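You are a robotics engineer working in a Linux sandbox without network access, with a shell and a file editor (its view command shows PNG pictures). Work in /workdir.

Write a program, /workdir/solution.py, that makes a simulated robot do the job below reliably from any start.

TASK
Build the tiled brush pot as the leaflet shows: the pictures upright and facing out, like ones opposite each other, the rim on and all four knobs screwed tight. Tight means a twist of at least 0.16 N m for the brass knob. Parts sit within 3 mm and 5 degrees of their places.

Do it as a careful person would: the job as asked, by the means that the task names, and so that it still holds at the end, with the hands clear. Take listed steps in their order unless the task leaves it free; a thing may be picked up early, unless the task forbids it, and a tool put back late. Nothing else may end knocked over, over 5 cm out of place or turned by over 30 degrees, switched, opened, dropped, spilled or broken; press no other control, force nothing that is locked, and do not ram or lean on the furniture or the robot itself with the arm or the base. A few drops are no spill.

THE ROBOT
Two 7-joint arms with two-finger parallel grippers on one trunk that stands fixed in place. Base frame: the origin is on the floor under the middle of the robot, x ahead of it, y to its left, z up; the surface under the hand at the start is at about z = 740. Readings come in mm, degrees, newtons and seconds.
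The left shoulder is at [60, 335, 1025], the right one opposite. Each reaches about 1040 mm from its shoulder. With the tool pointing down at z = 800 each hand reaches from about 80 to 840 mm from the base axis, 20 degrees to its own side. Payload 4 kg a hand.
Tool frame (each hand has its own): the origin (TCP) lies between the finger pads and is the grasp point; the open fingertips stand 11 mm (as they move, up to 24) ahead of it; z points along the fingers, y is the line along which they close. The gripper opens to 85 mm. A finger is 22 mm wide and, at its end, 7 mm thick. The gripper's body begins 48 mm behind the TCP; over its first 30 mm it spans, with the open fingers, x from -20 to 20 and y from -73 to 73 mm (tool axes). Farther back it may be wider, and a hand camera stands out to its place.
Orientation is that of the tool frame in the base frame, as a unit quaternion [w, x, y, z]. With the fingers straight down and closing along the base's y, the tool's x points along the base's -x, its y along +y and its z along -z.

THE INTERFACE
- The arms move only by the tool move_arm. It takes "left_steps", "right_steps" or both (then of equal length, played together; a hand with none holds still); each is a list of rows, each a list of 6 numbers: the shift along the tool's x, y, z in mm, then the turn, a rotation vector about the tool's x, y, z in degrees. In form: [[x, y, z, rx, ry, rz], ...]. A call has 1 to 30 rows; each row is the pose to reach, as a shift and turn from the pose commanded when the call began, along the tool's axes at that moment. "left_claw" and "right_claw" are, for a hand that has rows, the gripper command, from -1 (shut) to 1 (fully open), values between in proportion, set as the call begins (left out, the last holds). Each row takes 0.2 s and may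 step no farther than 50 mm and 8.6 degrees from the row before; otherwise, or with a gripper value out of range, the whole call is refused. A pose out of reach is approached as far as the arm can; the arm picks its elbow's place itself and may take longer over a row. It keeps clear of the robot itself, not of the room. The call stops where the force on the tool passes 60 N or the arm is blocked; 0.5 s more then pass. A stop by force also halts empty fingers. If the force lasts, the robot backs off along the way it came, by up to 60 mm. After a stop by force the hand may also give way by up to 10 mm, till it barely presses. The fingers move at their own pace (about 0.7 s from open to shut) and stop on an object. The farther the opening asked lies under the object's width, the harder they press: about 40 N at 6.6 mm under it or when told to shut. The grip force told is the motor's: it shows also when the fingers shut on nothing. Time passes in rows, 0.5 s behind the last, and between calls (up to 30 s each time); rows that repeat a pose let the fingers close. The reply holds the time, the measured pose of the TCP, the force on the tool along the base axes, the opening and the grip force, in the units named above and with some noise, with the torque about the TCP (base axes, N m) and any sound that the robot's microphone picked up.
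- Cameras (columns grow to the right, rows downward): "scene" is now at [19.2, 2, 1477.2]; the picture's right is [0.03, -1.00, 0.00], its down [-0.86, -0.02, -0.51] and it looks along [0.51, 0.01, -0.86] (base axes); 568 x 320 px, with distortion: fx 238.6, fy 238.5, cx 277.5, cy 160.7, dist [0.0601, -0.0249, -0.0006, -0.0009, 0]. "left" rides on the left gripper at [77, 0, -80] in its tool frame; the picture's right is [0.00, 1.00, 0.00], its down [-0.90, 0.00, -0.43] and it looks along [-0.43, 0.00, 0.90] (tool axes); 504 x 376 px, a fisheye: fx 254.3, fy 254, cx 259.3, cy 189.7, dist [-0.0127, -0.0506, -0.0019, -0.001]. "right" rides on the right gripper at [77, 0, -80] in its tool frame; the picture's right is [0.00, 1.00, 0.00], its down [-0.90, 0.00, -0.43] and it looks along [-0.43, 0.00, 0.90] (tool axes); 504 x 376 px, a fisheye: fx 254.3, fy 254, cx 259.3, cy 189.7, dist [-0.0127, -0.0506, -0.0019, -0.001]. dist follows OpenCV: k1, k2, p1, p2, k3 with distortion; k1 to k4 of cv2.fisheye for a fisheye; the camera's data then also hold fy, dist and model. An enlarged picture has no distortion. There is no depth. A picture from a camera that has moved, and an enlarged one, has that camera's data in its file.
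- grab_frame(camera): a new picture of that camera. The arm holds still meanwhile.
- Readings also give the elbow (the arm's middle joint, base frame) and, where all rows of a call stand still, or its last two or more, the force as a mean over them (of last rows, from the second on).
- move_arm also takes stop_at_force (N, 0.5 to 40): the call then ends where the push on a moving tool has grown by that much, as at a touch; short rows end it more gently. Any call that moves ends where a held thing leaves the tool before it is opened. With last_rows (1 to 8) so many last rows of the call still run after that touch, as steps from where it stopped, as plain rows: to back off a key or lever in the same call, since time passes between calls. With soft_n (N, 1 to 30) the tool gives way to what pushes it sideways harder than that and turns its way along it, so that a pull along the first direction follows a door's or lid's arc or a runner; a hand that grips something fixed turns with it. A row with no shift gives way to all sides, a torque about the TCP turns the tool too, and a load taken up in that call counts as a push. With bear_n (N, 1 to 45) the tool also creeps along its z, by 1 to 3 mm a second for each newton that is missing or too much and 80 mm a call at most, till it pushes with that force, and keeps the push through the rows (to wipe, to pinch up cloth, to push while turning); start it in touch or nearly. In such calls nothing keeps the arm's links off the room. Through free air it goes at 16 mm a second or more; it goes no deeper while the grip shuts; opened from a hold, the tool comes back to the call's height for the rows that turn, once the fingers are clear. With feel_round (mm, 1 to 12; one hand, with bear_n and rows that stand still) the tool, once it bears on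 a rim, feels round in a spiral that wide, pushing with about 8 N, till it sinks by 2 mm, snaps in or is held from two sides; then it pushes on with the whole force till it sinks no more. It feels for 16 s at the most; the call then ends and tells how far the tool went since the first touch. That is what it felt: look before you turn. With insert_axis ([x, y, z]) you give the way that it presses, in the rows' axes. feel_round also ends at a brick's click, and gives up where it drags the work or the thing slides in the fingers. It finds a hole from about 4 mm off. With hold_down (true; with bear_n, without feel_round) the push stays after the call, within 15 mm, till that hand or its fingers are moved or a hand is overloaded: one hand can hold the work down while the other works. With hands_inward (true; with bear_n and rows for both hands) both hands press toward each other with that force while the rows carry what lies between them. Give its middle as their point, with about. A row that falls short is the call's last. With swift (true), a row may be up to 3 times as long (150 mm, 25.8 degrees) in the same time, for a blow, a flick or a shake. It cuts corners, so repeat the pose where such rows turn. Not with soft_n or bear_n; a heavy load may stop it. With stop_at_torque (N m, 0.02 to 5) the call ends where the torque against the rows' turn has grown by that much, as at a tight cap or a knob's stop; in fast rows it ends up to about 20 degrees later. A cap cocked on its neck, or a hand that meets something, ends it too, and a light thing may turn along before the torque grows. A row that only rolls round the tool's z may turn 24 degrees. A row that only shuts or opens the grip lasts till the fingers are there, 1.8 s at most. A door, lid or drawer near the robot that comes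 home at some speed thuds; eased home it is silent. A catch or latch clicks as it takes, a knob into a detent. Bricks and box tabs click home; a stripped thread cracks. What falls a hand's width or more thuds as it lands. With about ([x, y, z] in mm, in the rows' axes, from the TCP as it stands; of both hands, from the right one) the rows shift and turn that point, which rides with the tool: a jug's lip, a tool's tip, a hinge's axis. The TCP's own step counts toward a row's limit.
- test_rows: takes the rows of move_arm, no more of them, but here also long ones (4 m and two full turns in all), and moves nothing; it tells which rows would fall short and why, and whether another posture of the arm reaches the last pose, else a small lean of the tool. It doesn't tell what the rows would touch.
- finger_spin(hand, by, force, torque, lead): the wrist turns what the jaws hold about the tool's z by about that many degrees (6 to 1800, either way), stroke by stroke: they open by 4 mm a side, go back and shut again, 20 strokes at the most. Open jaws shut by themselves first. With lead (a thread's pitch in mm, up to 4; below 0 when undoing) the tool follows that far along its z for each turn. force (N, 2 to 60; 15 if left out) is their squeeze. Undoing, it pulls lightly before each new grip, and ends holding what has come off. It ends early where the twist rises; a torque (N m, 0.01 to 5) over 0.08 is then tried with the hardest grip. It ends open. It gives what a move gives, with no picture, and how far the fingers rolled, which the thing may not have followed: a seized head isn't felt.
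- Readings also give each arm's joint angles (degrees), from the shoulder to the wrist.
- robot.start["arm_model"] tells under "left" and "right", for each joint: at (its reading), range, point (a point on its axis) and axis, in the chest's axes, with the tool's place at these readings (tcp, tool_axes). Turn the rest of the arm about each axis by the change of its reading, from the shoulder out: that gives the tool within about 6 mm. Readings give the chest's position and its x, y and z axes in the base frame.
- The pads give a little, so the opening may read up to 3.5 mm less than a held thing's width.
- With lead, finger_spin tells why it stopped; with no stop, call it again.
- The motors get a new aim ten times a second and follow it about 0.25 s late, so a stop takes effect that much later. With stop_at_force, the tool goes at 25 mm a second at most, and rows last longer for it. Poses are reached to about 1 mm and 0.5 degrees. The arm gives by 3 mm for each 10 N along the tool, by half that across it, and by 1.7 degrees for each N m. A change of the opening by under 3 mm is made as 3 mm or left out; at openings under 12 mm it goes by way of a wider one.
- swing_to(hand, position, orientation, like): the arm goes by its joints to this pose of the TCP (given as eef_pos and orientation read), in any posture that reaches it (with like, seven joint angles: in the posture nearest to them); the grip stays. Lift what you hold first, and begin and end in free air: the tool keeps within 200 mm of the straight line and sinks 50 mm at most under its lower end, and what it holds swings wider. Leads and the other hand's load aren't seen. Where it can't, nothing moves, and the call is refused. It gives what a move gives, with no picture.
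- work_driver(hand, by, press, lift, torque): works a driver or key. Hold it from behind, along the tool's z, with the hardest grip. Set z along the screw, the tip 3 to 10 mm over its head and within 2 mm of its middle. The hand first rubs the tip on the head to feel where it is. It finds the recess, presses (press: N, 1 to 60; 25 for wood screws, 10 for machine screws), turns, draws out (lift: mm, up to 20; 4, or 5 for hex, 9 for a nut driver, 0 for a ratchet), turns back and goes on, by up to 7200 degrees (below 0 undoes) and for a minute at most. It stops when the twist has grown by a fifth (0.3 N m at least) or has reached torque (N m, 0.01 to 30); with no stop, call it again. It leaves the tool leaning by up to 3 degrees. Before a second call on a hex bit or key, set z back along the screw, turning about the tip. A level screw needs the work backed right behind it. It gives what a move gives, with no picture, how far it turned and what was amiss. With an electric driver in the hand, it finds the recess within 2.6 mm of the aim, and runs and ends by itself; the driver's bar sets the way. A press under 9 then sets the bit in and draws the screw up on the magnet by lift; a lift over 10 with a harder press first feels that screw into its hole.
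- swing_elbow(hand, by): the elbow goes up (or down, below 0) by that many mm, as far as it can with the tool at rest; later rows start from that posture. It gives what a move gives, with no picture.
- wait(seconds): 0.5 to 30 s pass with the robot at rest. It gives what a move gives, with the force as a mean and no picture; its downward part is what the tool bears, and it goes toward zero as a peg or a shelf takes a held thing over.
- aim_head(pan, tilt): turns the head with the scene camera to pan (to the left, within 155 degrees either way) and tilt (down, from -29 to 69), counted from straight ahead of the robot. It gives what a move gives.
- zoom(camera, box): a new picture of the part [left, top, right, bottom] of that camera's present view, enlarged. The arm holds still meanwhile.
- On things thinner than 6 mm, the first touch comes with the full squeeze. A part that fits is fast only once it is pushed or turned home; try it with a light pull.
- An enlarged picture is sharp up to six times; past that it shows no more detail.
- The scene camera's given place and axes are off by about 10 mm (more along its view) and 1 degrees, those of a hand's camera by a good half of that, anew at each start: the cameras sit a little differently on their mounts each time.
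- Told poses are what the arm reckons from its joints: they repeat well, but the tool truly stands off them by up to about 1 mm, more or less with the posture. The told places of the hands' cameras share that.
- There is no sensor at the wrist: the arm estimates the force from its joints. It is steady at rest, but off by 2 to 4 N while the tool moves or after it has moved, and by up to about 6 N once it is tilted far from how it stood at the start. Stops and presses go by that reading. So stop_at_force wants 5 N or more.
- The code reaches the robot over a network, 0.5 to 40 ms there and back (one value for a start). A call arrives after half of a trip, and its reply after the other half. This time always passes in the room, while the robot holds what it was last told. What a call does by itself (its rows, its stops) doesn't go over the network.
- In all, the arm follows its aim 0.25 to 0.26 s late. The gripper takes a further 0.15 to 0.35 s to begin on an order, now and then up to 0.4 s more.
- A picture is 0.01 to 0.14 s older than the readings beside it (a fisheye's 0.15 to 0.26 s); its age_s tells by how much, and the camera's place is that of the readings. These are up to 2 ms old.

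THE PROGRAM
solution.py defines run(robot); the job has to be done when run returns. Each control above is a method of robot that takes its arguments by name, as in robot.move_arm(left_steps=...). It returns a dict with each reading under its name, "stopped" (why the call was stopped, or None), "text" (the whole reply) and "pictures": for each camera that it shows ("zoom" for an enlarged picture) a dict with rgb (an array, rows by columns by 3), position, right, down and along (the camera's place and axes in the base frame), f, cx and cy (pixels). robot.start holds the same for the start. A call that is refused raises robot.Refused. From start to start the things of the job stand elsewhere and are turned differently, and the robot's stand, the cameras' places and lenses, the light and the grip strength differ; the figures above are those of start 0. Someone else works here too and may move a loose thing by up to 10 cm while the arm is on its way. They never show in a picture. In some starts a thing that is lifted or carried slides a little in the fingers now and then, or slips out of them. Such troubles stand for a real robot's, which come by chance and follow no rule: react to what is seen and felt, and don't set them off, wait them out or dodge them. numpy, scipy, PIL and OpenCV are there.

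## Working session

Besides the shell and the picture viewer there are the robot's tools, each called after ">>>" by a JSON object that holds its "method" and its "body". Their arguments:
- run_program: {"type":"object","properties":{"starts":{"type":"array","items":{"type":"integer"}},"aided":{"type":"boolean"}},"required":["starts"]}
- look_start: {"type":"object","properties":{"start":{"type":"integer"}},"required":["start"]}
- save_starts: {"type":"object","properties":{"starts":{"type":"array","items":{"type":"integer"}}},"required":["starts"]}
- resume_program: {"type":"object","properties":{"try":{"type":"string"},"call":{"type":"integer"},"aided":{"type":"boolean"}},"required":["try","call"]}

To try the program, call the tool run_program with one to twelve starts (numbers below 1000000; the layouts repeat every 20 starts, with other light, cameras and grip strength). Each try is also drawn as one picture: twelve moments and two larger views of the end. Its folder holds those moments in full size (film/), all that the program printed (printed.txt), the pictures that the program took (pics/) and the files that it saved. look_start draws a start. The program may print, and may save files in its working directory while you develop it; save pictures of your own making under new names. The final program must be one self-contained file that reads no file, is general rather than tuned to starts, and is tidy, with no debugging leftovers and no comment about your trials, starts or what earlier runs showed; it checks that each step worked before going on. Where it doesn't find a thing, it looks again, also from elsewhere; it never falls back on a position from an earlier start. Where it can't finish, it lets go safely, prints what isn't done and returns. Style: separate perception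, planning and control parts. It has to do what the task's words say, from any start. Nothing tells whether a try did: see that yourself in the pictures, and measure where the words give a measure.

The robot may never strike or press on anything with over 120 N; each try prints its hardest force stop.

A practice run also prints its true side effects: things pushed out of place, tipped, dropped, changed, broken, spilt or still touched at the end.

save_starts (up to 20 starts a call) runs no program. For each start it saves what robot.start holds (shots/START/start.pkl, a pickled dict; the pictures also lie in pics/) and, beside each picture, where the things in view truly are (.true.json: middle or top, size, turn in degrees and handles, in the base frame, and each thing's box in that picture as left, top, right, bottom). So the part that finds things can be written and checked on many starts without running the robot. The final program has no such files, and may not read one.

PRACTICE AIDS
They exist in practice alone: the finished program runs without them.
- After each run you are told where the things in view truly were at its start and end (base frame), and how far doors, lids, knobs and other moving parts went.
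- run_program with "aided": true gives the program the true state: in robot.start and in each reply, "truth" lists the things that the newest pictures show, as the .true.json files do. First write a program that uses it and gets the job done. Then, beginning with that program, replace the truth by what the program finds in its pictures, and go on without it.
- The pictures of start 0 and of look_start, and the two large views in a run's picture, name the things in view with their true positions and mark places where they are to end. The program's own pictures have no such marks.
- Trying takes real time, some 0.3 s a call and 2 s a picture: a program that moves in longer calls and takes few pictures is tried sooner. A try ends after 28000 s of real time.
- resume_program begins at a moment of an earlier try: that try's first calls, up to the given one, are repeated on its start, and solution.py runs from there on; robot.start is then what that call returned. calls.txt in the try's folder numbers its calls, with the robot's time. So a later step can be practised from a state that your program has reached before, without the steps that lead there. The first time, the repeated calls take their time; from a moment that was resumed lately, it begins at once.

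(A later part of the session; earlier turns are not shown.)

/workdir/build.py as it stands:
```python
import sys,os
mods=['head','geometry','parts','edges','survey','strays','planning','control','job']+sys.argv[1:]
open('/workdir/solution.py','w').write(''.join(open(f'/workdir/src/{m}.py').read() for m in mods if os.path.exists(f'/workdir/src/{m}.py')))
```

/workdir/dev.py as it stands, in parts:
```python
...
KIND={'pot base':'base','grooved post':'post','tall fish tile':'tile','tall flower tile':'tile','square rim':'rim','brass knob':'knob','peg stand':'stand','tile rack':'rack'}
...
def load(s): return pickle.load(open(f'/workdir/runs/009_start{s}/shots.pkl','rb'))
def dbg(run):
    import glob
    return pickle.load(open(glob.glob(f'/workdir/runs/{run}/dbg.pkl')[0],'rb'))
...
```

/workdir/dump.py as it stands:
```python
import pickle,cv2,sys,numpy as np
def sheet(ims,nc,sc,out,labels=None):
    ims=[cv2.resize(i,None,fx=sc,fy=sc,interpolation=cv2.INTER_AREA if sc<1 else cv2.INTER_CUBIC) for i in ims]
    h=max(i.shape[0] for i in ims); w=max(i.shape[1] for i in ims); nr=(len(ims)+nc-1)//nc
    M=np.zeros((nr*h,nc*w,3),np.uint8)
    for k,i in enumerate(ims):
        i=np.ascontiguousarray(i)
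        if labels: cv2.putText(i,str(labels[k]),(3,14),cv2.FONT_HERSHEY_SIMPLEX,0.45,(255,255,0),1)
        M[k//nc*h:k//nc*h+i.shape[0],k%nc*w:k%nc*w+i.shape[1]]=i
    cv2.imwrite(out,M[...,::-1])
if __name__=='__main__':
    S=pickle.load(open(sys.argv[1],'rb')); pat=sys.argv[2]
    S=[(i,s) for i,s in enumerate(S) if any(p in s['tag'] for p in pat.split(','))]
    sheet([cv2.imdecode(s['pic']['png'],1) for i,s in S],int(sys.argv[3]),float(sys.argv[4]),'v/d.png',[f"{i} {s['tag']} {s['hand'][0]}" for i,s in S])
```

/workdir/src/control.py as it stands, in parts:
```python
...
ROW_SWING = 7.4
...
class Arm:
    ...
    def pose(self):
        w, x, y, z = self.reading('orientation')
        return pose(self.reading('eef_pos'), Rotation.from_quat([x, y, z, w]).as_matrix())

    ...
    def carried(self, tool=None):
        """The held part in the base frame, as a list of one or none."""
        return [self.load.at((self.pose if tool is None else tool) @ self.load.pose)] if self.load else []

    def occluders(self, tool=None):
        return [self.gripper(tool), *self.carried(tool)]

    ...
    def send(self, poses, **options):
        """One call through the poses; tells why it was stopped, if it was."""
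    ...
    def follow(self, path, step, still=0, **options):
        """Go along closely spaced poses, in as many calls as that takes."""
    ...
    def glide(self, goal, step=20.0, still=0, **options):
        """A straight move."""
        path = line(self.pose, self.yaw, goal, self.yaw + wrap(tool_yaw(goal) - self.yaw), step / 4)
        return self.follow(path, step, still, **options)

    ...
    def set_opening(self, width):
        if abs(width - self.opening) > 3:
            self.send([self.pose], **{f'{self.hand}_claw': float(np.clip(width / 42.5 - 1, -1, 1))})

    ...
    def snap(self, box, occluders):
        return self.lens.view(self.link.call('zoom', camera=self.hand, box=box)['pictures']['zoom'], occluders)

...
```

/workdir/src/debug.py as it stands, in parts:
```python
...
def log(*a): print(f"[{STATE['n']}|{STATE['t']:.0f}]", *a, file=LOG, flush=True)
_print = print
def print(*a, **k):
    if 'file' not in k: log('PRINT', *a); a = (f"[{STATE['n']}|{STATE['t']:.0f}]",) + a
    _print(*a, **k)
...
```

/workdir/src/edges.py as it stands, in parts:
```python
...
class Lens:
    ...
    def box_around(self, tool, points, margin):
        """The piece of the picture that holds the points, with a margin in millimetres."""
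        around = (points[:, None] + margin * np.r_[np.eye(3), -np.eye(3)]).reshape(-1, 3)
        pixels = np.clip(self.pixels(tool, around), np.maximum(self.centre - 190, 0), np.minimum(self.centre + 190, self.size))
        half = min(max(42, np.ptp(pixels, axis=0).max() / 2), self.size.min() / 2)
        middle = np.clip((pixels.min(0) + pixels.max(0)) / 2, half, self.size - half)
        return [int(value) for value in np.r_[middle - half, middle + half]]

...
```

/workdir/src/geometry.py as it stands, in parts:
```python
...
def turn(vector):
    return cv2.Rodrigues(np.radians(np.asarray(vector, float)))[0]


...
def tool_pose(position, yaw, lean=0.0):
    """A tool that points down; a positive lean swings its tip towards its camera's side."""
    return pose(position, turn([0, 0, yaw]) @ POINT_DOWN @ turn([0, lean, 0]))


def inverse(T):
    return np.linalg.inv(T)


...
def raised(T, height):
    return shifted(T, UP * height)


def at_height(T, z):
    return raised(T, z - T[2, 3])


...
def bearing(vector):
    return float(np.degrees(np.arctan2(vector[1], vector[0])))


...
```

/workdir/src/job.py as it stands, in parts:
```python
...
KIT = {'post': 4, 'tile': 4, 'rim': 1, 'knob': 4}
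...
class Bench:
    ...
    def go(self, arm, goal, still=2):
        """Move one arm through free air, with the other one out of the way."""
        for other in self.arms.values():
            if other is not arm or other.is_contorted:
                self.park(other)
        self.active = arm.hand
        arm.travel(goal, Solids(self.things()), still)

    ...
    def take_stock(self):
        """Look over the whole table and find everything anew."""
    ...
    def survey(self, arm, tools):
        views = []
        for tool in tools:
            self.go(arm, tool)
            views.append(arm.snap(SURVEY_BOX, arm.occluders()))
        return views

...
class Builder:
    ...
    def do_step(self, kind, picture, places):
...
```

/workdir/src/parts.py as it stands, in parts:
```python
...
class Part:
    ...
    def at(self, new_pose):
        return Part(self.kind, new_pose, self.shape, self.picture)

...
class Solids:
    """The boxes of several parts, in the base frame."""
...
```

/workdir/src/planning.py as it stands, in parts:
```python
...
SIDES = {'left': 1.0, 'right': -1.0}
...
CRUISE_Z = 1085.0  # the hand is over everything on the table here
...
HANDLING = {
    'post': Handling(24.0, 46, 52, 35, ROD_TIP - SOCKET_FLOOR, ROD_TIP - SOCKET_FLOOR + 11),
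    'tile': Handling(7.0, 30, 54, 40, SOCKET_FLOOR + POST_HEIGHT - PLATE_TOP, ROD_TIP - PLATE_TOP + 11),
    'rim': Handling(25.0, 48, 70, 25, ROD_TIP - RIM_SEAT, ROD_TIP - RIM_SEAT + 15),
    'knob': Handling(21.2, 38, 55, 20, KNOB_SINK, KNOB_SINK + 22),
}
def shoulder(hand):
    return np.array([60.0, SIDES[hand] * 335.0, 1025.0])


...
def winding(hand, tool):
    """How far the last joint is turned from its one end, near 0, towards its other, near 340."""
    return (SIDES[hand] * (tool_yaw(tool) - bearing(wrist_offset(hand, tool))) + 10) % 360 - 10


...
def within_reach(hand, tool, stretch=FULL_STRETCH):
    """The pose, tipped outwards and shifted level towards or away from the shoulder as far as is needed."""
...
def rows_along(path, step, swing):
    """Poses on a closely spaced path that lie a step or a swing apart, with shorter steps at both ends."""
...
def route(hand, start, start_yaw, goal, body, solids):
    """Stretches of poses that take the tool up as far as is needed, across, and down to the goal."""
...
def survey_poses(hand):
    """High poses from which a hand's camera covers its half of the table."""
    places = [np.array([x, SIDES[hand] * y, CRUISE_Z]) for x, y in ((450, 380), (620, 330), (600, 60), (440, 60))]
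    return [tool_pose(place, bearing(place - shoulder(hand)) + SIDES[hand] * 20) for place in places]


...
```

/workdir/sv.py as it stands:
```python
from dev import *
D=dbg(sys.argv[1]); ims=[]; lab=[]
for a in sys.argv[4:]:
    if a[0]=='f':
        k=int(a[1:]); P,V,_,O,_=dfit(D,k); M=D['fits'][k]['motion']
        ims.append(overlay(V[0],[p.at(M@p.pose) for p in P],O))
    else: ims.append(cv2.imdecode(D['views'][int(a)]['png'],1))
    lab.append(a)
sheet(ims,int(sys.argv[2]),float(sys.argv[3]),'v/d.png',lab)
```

```bash
cd /workdir; n=$(grep -n "did not shut" runs/014_start3/log.txt | head -1 | cut -d: -f1); sed -n "$((n-16)),$((n+1))p" runs/014_start3/log.txt | cut -c1-240; echo ....;  n=$(grep -n "not on its rod" runs/014_start5/log.txt | head -1 | cut -d: -f1); sed -n "$((n-24)),$((n+1))p" runs/014_start5/log.txt | cut -c1-240
```

```text
[265|406]   fit#91 mount tilex1 v62x1 s0.84 n31 d[-1.3  0.3  0.4] r[-0.  -0.1 -0.1] vs truth [-0.5  1.4 -0.1] yaw 0.1
[265|406] < mount 
[265|406] < do_step 
[265|406] > do_step ('rim', None, [0])
[265|406] > pick ('right', 'rim', array([663.4,  32.9, 740.2]), 0, 'tilt', 0)
[266|408]       move_a r 1 {'right_claw': 0.12941176470588234} [454.1  38.9 903.9] F [-0.8 -1.  -0.6] w 47.9 j [ 33  39 -17  77  11  64 -50] Mz -0.01  
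[267|408]       move_a r 1 {} [453.6  38.3 918.9] F [-0.6  0.  -0.4] w 47.9 j [ 33  38 -17  76  11  66 -50] Mz 0.07  
[268|412]       move_a r 12 {} [617.   42.4 918.1] F [-1.6 -0.7  0.4] w 47.9 j [ 26  61 -30  33  26  89  36] Mz 0.0  
[269|414]       move_a r 7 {} [616.9  41.7 835.1] F [-0.7  0.4  0.5] w 47.9 j [ 23  64 -31  44  28  76  33] Mz 0.03  
[270|414]   fit#92 locate rimx1 v63x1 s0.72 n287 d[-0.5  0.8 -0.1] r[-0.   0.   0.1] vs truth [-0.1  1.7  0.1] yaw -89.7
[270|414]   fit#93 locate rimx1 v63x1 s0.72 n287 d[ 0. -0. -0.] r[-0.  0. -0.] vs truth [-0.1  1.7  0.1] yaw -89.7
[271|414]       move_a r 1 {} [616.3  42.8 821.6] F [-0.1  0.   0.4] w 47.9 j [ 23  64 -31  45  28  75  33] Mz 0.03  
[272|418]       move_a r 13 {'stop_at_force': 8.0} [615.9  43.  764.5] F [-0.5  1.5 -0.4] w 47.9 j [ 23  68 -29  47  29  69  32] Mz 0.02  
[273|419]       move_a r 1 {'right_claw': -1.0} [615.9  42.9 764.6] F [-0.6  1.7 -0.4] w 0.0 j [ 23  68 -29  47  29  69  32] Mz 0.02  
[274|421]       move_a r 1 {'right_claw': 0.12941176470588234} [615.8  43.  764.6] F [-0.4  1.6 -0.6] w 48.5 j [ 23  68 -29  47  29  69  32] Mz 0.02  
[275|422]       move_a r 5 {} [616.5  42.4 836.1] F [-1.  -1.1 -1.3] w 48.5 j [ 24  63 -30  44  27  77  33] Mz 0.02  
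[275|422] PRINT Looking again: the fingers did not shut on the rim.
[275|422] > take_stock 
....
[347|634]   fit#121 follow_pot basex1 v70x1 s0.41 n92 d[-0.2 -0.4  0.1] r[-0.   0.   0.1] vs truth [ 0.6 -0.1  0.7] yaw 179.5
[348|634]   fit#122 check_load knobx1 v71x1 s0.63 n89 d[0.3 0.7 0.4] r[ 0.   0.  -0.1] vs truth [0.2 0.9 0.7] yaw -163.7
[348|634]   fit#123 check_load knobx1 v71x1 s0.65 n89 d[0.2 0.7 0.4] r[-1.   0.1 -0.7] vs truth [0.2 1.  0.7] yaw -164.2
[349|636]       move_a r 4 {} [420.5 -93.  925.8] F [0.8 0.2 2.4] w 21.2 j [  7  29 -38  99  20  59  10] Mz -0.09  | knob [ -0.5   0.  -15.8] z900 y-133 t1 base[-177.0]
[350|637]       move_a r 3 {} [419.6 -93.2 906.9] F [ 2.4 -0.4  3.2] w 21.2 j [  8  30 -37 100  21  56   8] Mz 0.07  | knob [ -0.6  -0.8 -15.9] z881 y-134 t1 base[-177.0]
[351|638]       move_a r 1 {} [420.9 -93.5 906.9] F [1.7 0.1 3. ] w 21.2 j [  7  30 -37 100  21  56   8] Mz 0.0  | knob [  0.1  -0.5 -15.9] z881 y-134 t1 base[-177.0]
[352|639]       move_a r 1 {} [419.7 -93.4 906.8] F [2.6 1.  3. ] w 21.2 j [  7  30 -37 100  21  56   9] Mz -0.07  | knob [ -0.7  -0.6 -15.8] z881 y-133 t1 base[-177.0]
[352|639]    homed [-0.4 -0.2  0. ] ang [-0.1  0.   0.2]
[353|641]       move_a r 7 {'stop_at_force': 6.0} [420.  -93.2 900. ] F [1.4 1.9 4.5] w 20.8 j [  8  30 -36 101  22  55   8] Mz -0.02 STOP | knob [  0.   -0.8 -16. ] z875 y-135 t0 base[-177.0]
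[354|642]       move_a r 3 {'stop_at_force': 6.0} [420.  -93.2 899.8] F [1.1 1.4 5.1] w 20.8 j [  8  30 -36 101  22  54   8] Mz -0.04 STOP | knob [  0.   -0.8 -15.8] z875 y-136 t0 base[-177.0]
[354|642] GAP knob True 1.0 1
[355|643]       move_a r 1 {'right_claw': -0.10588235294117643} [420.  -93.2 899.9] F [1.  1.3 4.8] w 38.4 j [  8  30 -36 101  22  54   8] Mz -0.05  | knob [  0.   -0.8 -15.9] z875 y-136 t0 base[-177.0]
[355|643] < mount 
[355|643] < do_step 
[355|643] > do_step ('twist', None, [3])
[355|643] > screw 
[356|644]       move_a r 3 {} [419.7 -94.4 956. ] F [-0.5  2.3  0. ] w 38.4 j [  6  26 -38  96  18  63  11] Mz -0.23  
[357|649]       move_a r 20 {} [420.8 -92.  955. ] F [1.6 0.8 3.3] w 38.4 j [ -8  39 -69  95  38  72 113] Mz 0.0  
[358|649]   fit#124 follow_pot basex12 v72x1 s0.32 n761 d[-0.9  0.3  0.1] r[-0.   0.1  0.1] vs truth [-0.3  0.1  0.8] yaw 179.6
[358|649]   fit#125 follow_pot basex1 v72x1 s0.39 n140 d[-0.1  0.1  0.4] r[ 0. -0.  0.] vs truth [-0.4  0.3  1.2] yaw 179.6
[359|649]   fit#126 locate knobx1 v73x1 s0.05 n113 d[ 6.1  3.5 -0.1] r[-0.   0.   1.1] vs truth [ 5.4  5.  -0.3] yaw -160.3
[359|649]   fit#127 locate knobx1 v73x1 s0.05 n113 d[ 0.4  0.1 -0. ] r[ 0. -0. -1.] vs truth [ 5.8  5.1 -0.4] yaw -161.4
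[359|649]   fit#128 locate knobx1 v73x1 s0.06 n110 d[-0. -0.  0.] r[-0.   0.   3.4] vs truth [ 5.4  5.  -0.3] yaw -167.0
[359|649]   fit#129 locate knobx1 v73x1 s0.01 n118 d[0.3 0.5 0.1] r[ 0.   0.  -0.2] vs truth [ 5.7  5.5 -0.2] yaw -150.6
[359|649] PRINT Looking again: the knob is not on its rod.
[359|649] > take_stock 
```

```bash
cd /workdir; grep -n "> pick.*rim" runs/014_start3/log.txt; python sv.py 014_start5 3 1.0 72 73 f126; sed -n '/> screw/,/< screw/p' runs/014_start3/log.txt | cut -c1-235 | head -75
```

```text
370:[265|406] > pick ('right', 'rim', array([663.4,  32.9, 740.2]), 0, 'tilt', 0)
407:[295|456] > pick ('right', 'rim', array([710.1, -53.9, 740.2]), 0, 'tilt', 0)
[336|526] > screw 
[337|527]       move_a r 3 {} [495.5 130.1 956. ] F [ 0.   0.5 -0.8] w 38.1 j [ 30  58 -54  44  42  91  86] Mz 0.01  
[338|529]       move_a r 8 {} [497.4 131.7 955.1] F [-1.5  0.1 -1.2] w 38.1 j [ 30  59 -57  43  46  92 115] Mz 0.1  
[339|529]   fit#118 follow_pot basex11 v79x1 s0.44 n650 d[ 0.2 -0.3  0.2] r[-0.  0.  0.] vs truth [-0.5  1.4  0.8] yaw 90.3
[339|529]   fit#119 follow_pot basex1 v79x1 s0.42 n115 d[0.1 0.1 0. ] r[-0. -0. -0.] vs truth [-0.4  1.5  0.8] yaw 90.3
[340|529]   fit#120 locate knobx1 v80x1 s0.52 n101 d[0.1 0.2 0.8] r[-0.   0.  -0.5] vs truth [-0.2  1.6  0.4] yaw -164.2
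[340|529]   fit#121 locate knobx1 v80x1 s0.53 n101 d[-0.1 -0.   0.3] r[ 0.   0.  -0.1] vs truth [-0.3  1.6  0.7] yaw -164.3
[340|529]   fit#122 locate knobx1 v80x1 s0.51 n101 d[-0.1 -0.   0.3] r[0.  0.  7.9] vs truth [-0.3  1.6  0.7] yaw -166.3
[340|529]   fit#123 locate knobx1 v80x1 s0.52 n101 d[-0.1  0.   0.2] r[-0.   0.  -8.2] vs truth [-0.3  1.6  0.7] yaw -162.4
[341|531]       move_a r 3 {} [498.9 131.  915.8] F [-0.8 -0.1  0.9] w 38.1 j [ 28  61 -58  48  48  88 112] Mz 0.22  | knob [ -0.9  -1.  -31.8] z875 y-165 t0 base[-89.0]
[342|532]       move_a r 3 {} [497.4 132.1 901.4] F [-1.   0.7 -0.8] w 38.1 j [ 28  61 -57  50  48  85 111] Mz 0.21  | knob [  0.6  -2.1 -17.4] z875 y-165 t0 base[-89.0]
[343|533]       move_a r 1 {} [497.6 131.2 900.7] F [-0.7  0.7 -1.1] w 38.1 j [ 28  62 -57  50  48  86 112] Mz 0.11  | knob [  0.4  -1.2 -16.7] z875 y-165 t0 base[-89.0]
[343|533]    homed [-0.1 -0.2 -0.2] ang [-0.   0.1  0.3]
[344|534]       move_a r 1 {'right_claw': -1.0} [497.3 130.1 900.4] F [-1.7 -2.3 -0.3] w 21.2 j [ 28  62 -57  50  48  86 112] Mz 0.03  | knob [  0.7  -0.1 -16.4] z875 y-164 t0 base[-89.0]
[345|540]       move_a r 24 {'stop_at_torque': 0.3} [497.7 131.8 900.1] F [-0.7 -1.4 -0.7] w 20.7 j [  43   52   -7   51    5   76 -138] Mz -0.08  | knob [  0.3   1.2 -16.1] z874 y-69 t0 base[-87.0]
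[346|541]       move_a r 1 {'right_claw': -0.24705882352941178} [497.4 132.5 900.2] F [-1.   1.6 -1.1] w 31.6 j [  43   52   -7   51    5   76 -139] Mz 0.03  | knob [  0.6   0.5 -16.2] z874 y-69 t0 base[-87.0]
[347|546]       move_a r 24 {} [499.  131.7 900.8] F [-1.1  0.6  0. ] w 31.6 j [ 27  61 -57  50  47  85 112] Mz 0.03  | knob [ -1.    1.3 -16.8] z874 y-69 t0 base[-87.0]
[348|548]       move_a r 1 {'right_claw': -1.0} [497.7 133.1 900.7] F [-0.9  2.8 -0.7] w 20.7 j [ 28  61 -57  50  47  85 112] Mz 0.02  | knob [  0.3   0.9 -16.7] z874 y-69 t0 base[-87.0]
[349|553]       move_a r 24 {'stop_at_torque': 0.3} [499.5 131.2 900. ] F [ 2.5  2.  -0.7] w 20.7 j [  44   52   -6   51    5   76 -138] Mz 0.04  | knob [  0.5  -0.2 -17. ] z873 y22 t0 base[-88.0]
[350|554]       move_a r 1 {'right_claw': -0.24705882352941178} [498.  130.  899.6] F [-1.1  0.6 -1.6] w 31.6 j [  44   52   -6   52    5   76 -138] Mz -0.03  | knob [  2.    1.  -16.6] z873 y22 t0 base[-88.0]
[351|559]       move_a r 24 {} [497.4 131.2 899.5] F [-0.3  0.   0.1] w 31.6 j [ 28  62 -58  50  49  86 111] Mz -0.01  | knob [  2.6  -0.2 -16.5] z873 y22 t0 base[-88.0]
[352|560]       move_a r 1 {'right_claw': -1.0} [498.3 131.3 899.3] F [-0.3  0.5 -0.4] w 20.7 j [ 28  62 -58  50  49  86 111] Mz 0.04  | knob [  1.7  -0.3 -16.3] z873 y22 t0 base[-88.0]
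[353|566]       move_a r 24 {'stop_at_torque': 0.3} [497.3 131.4 898.4] F [ 0.7  0.2 -0.7] w 20.7 j [  43   51   -7   52    5   75 -138] Mz 0.06  | knob [  0.7   1.6 -16.4] z873 y113 t0 base[-87.0]
[354|567]       move_a r 1 {'right_claw': -0.24705882352941178} [497.2 131.4 898.4] F [-0.8  0.9 -0.8] w 31.6 j [  43   51   -7   52    5   75 -138] Mz 0.05  | knob [  0.8   1.6 -16.4] z873 y113 t0 base[-87.0]
[355|572]       move_a r 24 {} [497.7 131.3 898.5] F [-1.5  0.3 -1.5] w 31.6 j [ 28  62 -58  50  48  86 112] Mz 0.08  | knob [  0.3   1.7 -16.5] z873 y113 t0 base[-87.0]
[356|574]       move_a r 1 {'right_claw': -1.0} [497.7 132.7 898.6] F [-0.2  2.9 -0.7] w 20.7 j [ 28  62 -58  50  48  86 112] Mz 0.02  | knob [  0.3   0.3 -16.6] z873 y113 t0 base[-87.0]
[357|579]       move_a r 24 {'stop_at_torque': 0.3} [498.2 131.2 898.2] F [ 2.1  2.6 -0.7] w 20.7 j [  43   52   -6   52    5   75 -138] Mz -0.07  | knob [  0.8  -0.2 -16.2] z872 y-158 t0 base[-88.0]
[358|580]       move_a r 1 {'right_claw': -0.24705882352941178} [497.4 130.3 897.7] F [-1.6  0.8  0.1] w 31.6 j [  43   52   -6   51    5   76 -138] Mz -0.02  | knob [  1.6   0.7 -16.7] z872 y-158 t0 base[-88.0]
[359|586]       move_a r 24 {} [498.5 131.5 898.2] F [-0.4  0.4 -2.3] w 31.6 j [ 27  62 -58  50  48  86 111] Mz -0.04  | knob [  0.5  -0.5 -17.2] z872 y-158 t0 base[-88.0]
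[360|587]       move_a r 1 {'right_claw': -1.0} [498.6 131.3 898.4] F [-0.5 -0.2 -1.7] w 20.7 j [ 27  62 -58  50  48  86 111] Mz -0.04  | knob [  0.4  -0.3 -17.4] z872 y-158 t0 base[-88.0]
[361|594]       move_a r 24 {'stop_at_torque': 0.3} [498.5 131.4 897.7] F [1.4 0.5 1.1] w 20.7 j [  43   52   -7   51    6   76 -139] Mz -0.08  | knob [  0.5  -0.4 -16.7] z871 y-68 t0 base[-88.0]
[362|595]       move_a r 1 {'right_claw': -0.24705882352941178} [497.2 131.5 896.4] F [-1.4 -0.3 -1.2] w 31.6 j [  43   52   -7   52    6   76 -139] Mz -0.03  | knob [  1.8  -0.5 -15.4] z871 y-68 t0 base[-88.0]
[363|600]       move_a r 24 {} [497.1 131.6 897.8] F [-1.8 -0.1 -0.7] w 31.6 j [ 28  62 -57  51  48  85 111] Mz -0.08  | knob [  1.9  -0.6 -16.8] z871 y-68 t0 base[-88.0]
[364|602]       move_a r 1 {'right_claw': -1.0} [497.4 131.3 898.1] F [-1.4 -0.8 -0.4] w 20.7 j [ 27  62 -57  51  48  85 111] Mz -0.09  | knob [  1.6  -0.3 -17.1] z871 y-68 t0 base[-88.0]
[365|610]       move_a r 24 {'stop_at_torque': 0.3} [498.3 130.3 897.1] F [-0.5 -1.3  2. ] w 20.7 j [  43   52   -6   52    5   75 -138] Mz 0.03  | knob [  0.7   0.7 -17.1] z870 y23 t0 base[-88.0]
[366|612]       move_a r 1 {'right_claw': -0.24705882352941178} [498.2 130.3 896.9] F [-0.7  1.1 -0.3] w 31.6 j [  43   52   -6   52    5   75 -138] Mz 0.02  | knob [  0.8   0.7 -16.9] z870 y22 t0 base[-88.0]
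[367|616]       move_a r 17 {} [497.8 131.5 895.9] F [-1.6 -0.7 -0.8] w 31.6 j [ 31  58 -42  51  35  80  27] Mz 0.07  | knob [  1.2  -0.5 -15.9] z870 y22 t0 base[-88.0]
[368|624]       finger r 0 {'by': 120, 'torque': 0.24, 'lead': 1.0} [498.3 130.9 895.6] F [-0.2  1.2 -0.8] w 31.6 j [ 44  52  -4  52   4  75 -77] Mz 0.04  | knob [  0.7   0.1 -15.6] z870 y-98 t0 base[-88.0]
[368|624]    ! finger_spin ['fingers rolled: 120.0', 'strokes: 2']
[369|640]       finger r 0 {'by': 120, 'torque': 0.24, 'lead': 1.0} [498.  131.2 895.2] F [-0.3 -0.3 -1.3] w 31.3 j [ 45  52  -2  52   2  75 -76] Mz -0.03  | knob [  1.   -0.2 -16.2] z870 y142 t0 base[-88.0]
[369|640]    ! finger_spin ['fingers rolled: 120.0', 'strokes: 3']
[370|657]       finger r 0 {'by': 120, 'torque': 0.24, 'lead': 1.0} [498.2 131.1 895.6] F [-1.2  0.  -0.4] w 32.8 j [ 46  52   0  52   1  75 -76] Mz 0.02  | knob [  0.8  -0.1 -16.6] z869 y22 t0 base[-88.0]
[370|657]    ! finger_spin ['fingers rolled: 120.0', 'strokes: 3']
[371|673]       finger r 0 {'by': 120, 'torque': 0.24, 'lead': 1.0} [497.7 131.5 895.7] F [-0.8  0.  -1. ] w 32.5 j [ 46  52   0  52   0  75 -75] Mz 0.0  | knob [  1.3  -0.5 -16.7] z869 y-98 t0 base[-88.0]
[371|673]    ! finger_spin ['fingers rolled: 120.0', 'strokes: 3']
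[372|693]       finger r 0 {'by': 120, 'torque': 0.24, 'lead': 1.0} [498.4 130.9 896. ] F [-0.2 -0.5 -1. ] w 31.6 j [  53   52   18   52  -14   76 -148] Mz 0.0 STOP | knob [  0.6   0.1 -18. ] z869 y-178 t0 base[-88.0]
[372|693]    ! finger_spin ['fingers rolled: 63.0', 'strokes: 3', 'stopped: the twist at the wrist rose to the torque asked for']
[373|694]       move_a r 1 {'right_claw': -0.10588235294117643} [498.4 130.9 896. ] F [-0.1 -0.4 -1. ] w 37.6 j [  53   52   18   52  -14   76 -148] Mz 0.0  | knob [  0.6   0.1 -18. ] z869 y-178 t0 base[-88.0]
[374|696]       move_a r 6 {} [498.3 130.6 950.6] F [-1.9 -0.2 -1.2] w 37.6 j [  53   50   18   46  -14   84 -149] Mz -0.07  
[375|696]   fit#124 follow_pot basex11 v81x1 s0.33 n763 d[ 1.2  0.1 -0.3] r[0. 0. 1.] vs truth [-0.2  0.7  0.5] yaw 90.3
[375|696]   fit#125 follow_pot basex1 v81x1 s0.40 n131 d[0.2 0.  0.2] r[-0. -0.  0.] vs truth [0.  0.7 0.7] yaw 90.3
[376|696]   fit#126 locate knobx1 v82x1 s0.36 n106 d[ 0.2  0.2 -0.7] r[-0.   0.  -0.2] vs truth [-0.6  1.6 -0.2] yaw -149.9
[376|696]   fit#127 locate knobx1 v82x1 s0.38 n101 d[ 0.   0.3 -0.7] r[-0.  -0.   1.1] vs truth [-0.5  1.9 -0.9] yaw -148.8
[376|696]   fit#128 locate knobx1 v82x1 s0.49 n106 d[-0.1  0.2 -0.5] r[-0.  0. -2.] vs truth [-0.7  1.8 -0.7] yaw -161.9
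[376|696]   fit#129 locate knobx1 v82x1 s0.50 n101 d[-0.   0.2 -0.5] r[ 0. -0.  3.] vs truth [-0.6  1.8 -0.8] yaw -137.0
[376|696] < screw 
[394|727] > screw 
[395|728]       move_a r 3 {} [408.6  38.7 956. ] F [-0.3  0.5 -1. ] w 38.1 j [ 24  36 -39  80  23  71  86] Mz 0.03  
[396|730]       move_a r 8 {} [411.   38.8 955. ] F [-0.5  0.6 -0.5] w 38.1 j [ 20  39 -46  79  28  73 112] Mz 0.13  
[397|730]   fit#138 follow_pot basex12 v86x1 s0.44 n687 d[ 0.3 -0.1  0.4] r[ 0. -0.  0.] vs truth [-0.5  1.6  0.8] yaw 90.0
[397|730]   fit#139 follow_pot basex1 v86x1 s0.35 n168 d[ 0.1 -0.2  0.2] r[-0.1 -0.1 -0.1] vs truth [-0.3  1.4  0.9] yaw 90.0
[398|730]   fit#140 locate knobx1 v87x1 s0.53 n101 d[-0.2 -0.   0.7] r[0.  0.  0.9] vs truth [0.  0.9 0.4] yaw 104.9
[398|730]   fit#141 locate knobx1 v87x1 s0.52 n101 d[-0.1  0.   0.3] r[0.  0.  0.2] vs truth [-0.1  0.9  0.7] yaw 105.1
[398|730]   fit#142 locate knobx1 v87x1 s0.46 n101 d[ 0.1 -0.  -0.4] r[0.  0.  7.2] vs truth [0.1 0.9 0.1] yaw 102.1
[398|730]   fit#143 locate knobx1 v87x1 s0.49 n101 d[-0.1  0.1  0.2] r[-0.   0.  -6.2] vs truth [-0.   1.   0.6] yaw 108.8
[399|732]       move_a r 3 {} [411.   39.1 915.9] F [-0.4  0.4  0. ] w 38.1 j [ 20  41 -45  83  30  67 112] Mz 0.05  | knob [  0.   -1.1 -31.9] z875 y-72 t0 base[-88.0]
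[400|733]       move_a r 3 {} [411.5  38.9 901. ] F [-0.5 -0.5 -0.1] w 38.1 j [ 21  42 -45  84  31  65 111] Mz 0.03  | knob [ -0.5  -0.9 -17. ] z875 y-72 t0 base[-88.0]
[400|733]    homed [ 0.3 -0.  -0.1] ang [ 0.  -0.1  0.1]
[401|734]       move_a r 1 {'right_claw': -1.0} [411.6  37.8 901. ] F [-0.7 -3.4  0.5] w 21.2 j [ 21  42 -44  84  31  65 111] Mz -0.05  | knob [ -0.6   0.2 -17. ] z875 y-72 t0 base[-88.0]
[402|741]       move_a r 24 {'stop_at_torque': 0.3} [409.6  40.3 900.6] F [-3.2 -1.8 -1.5] w 20.7 j [  60   35   23   87  -16   60 -120] Mz 0.06  | knob [  0.4  -0.3 -16.6] z874 y24 t0 base[-89.0]
[403|742]       move_a r 1 {'right_claw': -0.24705882352941178} [411.   39.7 900.4] F [-0.6 -1.1 -2.1] w 31.6 j [  60   35   23   87  -16   60 -120] Mz 0.15  | knob [ -1.    0.3 -16.4] z874 y24 t0 base[-89.0]
[404|747]       move_a r 24 {} [411.3  39.1 900.8] F [-1.2  0.3 -0.3] w 31.6 j [ 20  42 -45  85  32  65 111] Mz -0.03  | knob [ -1.3   0.9 -16.8] z874 y24 t0 base[-89.0]
[405|749]       move_a r 1 {'right_claw': -1.0} [411.2  39.3 900.8] F [-1.3  1.  -0.9] w 20.7 j [ 20  42 -45  85  32  65 111] Mz -0.02  | knob [ -1.2   0.7 -16.8] z874 y24 t0 base[-89.0]
[406|755]       move_a r 24 {'stop_at_torque': 0.3} [410.7  39.7 900.2] F [-3.7  0.2  2.1] w 20.7 j [  60   35   23   86  -15   60 -120] Mz -0.13  | knob [  0.3  -0.7 -17.2] z873 y115 t0 base[-89.0]
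[407|756]       move_a r 1 {'right_claw': -0.24705882352941178} [411.1  38.8 898.8] F [-0.7 -1.3 -1. ] w 31.6 j [  60   35   23   86  -15   60 -120] Mz 0.02  | knob [ -0.1   0.2 -15.8] z873 y115 t0 base[-89.0]
```

View /workdir/v/d.png

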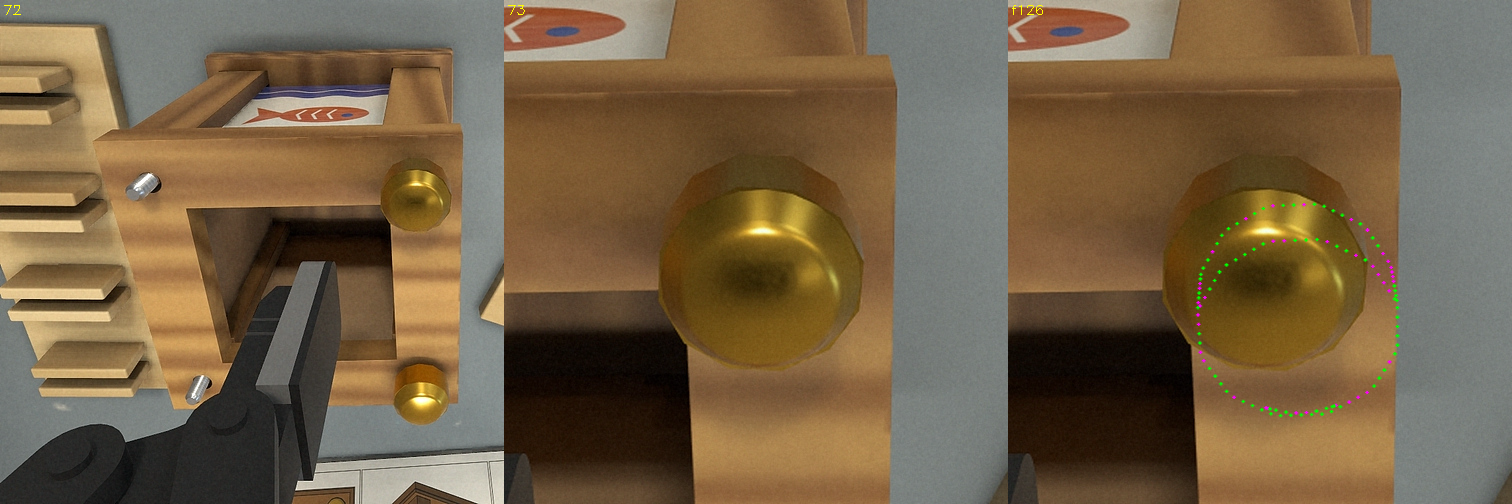

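```bash
cd /workdir; python - <<'E'
from dev import *
D=dbg('014_start4')
seen=set()
for v in D['views'][56:]:
    for t in v['truth']:
        if 'post' in t['name'] and tuple(t['centre']) not in seen: seen.add(tuple(t['centre'])); print(t)
E
cat > src/exp2.py <<'E'
def _run(robot):
    import random
    B = Builder(robot); b = B.bench
    b.take_stock()
    rnd = random.Random(int(abs(b.base.pose[0, 3]) * 100))
    homes = [p.at(p.pose) for p in b.loose]
    def drop(arm, place, seat):
        kind = arm.load.kind
        hover = raised(b.base.pose @ seat @ inverse(arm.load.pose), HANDLING[kind].hover)
        st = route(arm.hand, arm.pose, arm.yaw, hover, arm.body, Solids(b.things()))
        path = sum(st, []); k = int(len(path) * rnd.uniform(0.15, 0.85))
        if k > len(st[0]) + 2: arm.follow(st[0], 42.0); arm.follow(path[len(st[0]):k], 42.0)
        else: arm.follow(path[:k], 42.0)
        rest = path[k:len(st[0])] if k < len(st[0]) - 3 else path[k:]
        rows = rows_along([arm.pose] + rest, 42.0, ROW_SWING)[:6]
        log('TAG drop', kind, arm.carried()[0].middle); arm.load = None
        arm.send(rows, **{f'{arm.hand}_claw': (HANDLING[kind].width + 7) / 42.5 - 1})
        arm.send([arm.pose] * 4)
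        arm.glide(within_reach(arm.hand, at_height(arm.pose, 1040)))
    B.mount = drop
    for kind, picture, place in (('knob', None, 0), ('knob', None, 1), ('knob', None, 2), ('rim', None, 0), ('tile', 'fish', 0), ('post', None, 1), ('tile', 'flower', 3), ('post', None, 2), ('tile', 'flower', 1), ('post', None, 3)):
        if kind == 'rim' and rnd.random() < 0.5: continue
        try: B.do_step(kind, picture, [place])
        except Mishap as m:
            print(m)
            for arm in b.arms.values():
                arm.load = None; arm.glide(within_reach(arm.hand, at_height(arm.pose, CRUISE_Z)))
    n0 = len(STATE['views'])
    for hand in sorted(SIDES, key=lambda hand: hand != b.active): b.survey(b.arms[hand], survey_poses(hand))
    log('TAG survey', n0, len(STATE['views']))
    things = {(t['name'], tuple(t['centre'])): t for v in STATE['views'][n0:] for t in v['truth'] if KIND.get(t['name']) in KIT}
    strays = [t for t in things.values() if min(np.linalg.norm(h.middle - t['centre']) for h in homes) > 8]
    for t in sorted(strays, key=lambda t: t['centre'][1] * SIDES[b.active] * -1):
        c = np.array(t['centre']); arm = b.arms['left' if c[1] > 0 else 'right']; ids = []
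        _print(t['name'], t['centre'], 'tilt', t['tilt'], 'yaw', t['yaw'])
        try:
            for yaw in bearing(c - shoulder(arm.hand)) + SIDES[arm.hand] * np.array([60, 180, 300])[::1 if winding(arm.hand, arm.pose) < 180 else -1]:
                tool = within_reach(arm.hand, tool_pose(np.r_[c[:2], 935] + turn([0, 0, yaw]) @ (-15, 0, 0), yaw), 712)
                arm.set_opening(85); b.go(arm, tool)
                ids.append(arm.snap(arm.lens.box_around(arm.pose, c[None], 45 if 'knob' in t['name'] else 90), arm.occluders()).id)
        except Mishap as m: print(m)
        log('TAG close', json.dumps(dict(t=t, ids=ids)))
import json
E
python build.py debug exp2
```

```text
{'name': 'grooved post', 'centre': [459.0, 84.0, 792.0], 'size': [24.0, 24.0, 105.0], 'yaw': -77.0, 'tilt': 0, 'foot_top_z': [740.0, 845.0]}
{'name': 'grooved post', 'centre': [574.0, -77.0, 804.0], 'size': [24.0, 24.0, 105.0], 'yaw': 25.0, 'tilt': 0, 'foot_top_z': [752.0, 857.0]}
{'name': 'grooved post', 'centre': [618.0, 43.0, 804.0], 'size': [24.0, 24.0, 105.0], 'yaw': -155.0, 'tilt': 0, 'foot_top_z': [752.0, 857.0]}
{'name': 'grooved post', 'centre': [655.0, -39.0, 804.0], 'size': [24.0, 24.0, 105.0], 'yaw': 115.0, 'tilt': 0, 'foot_top_z': [752.0, 857.0]}
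```

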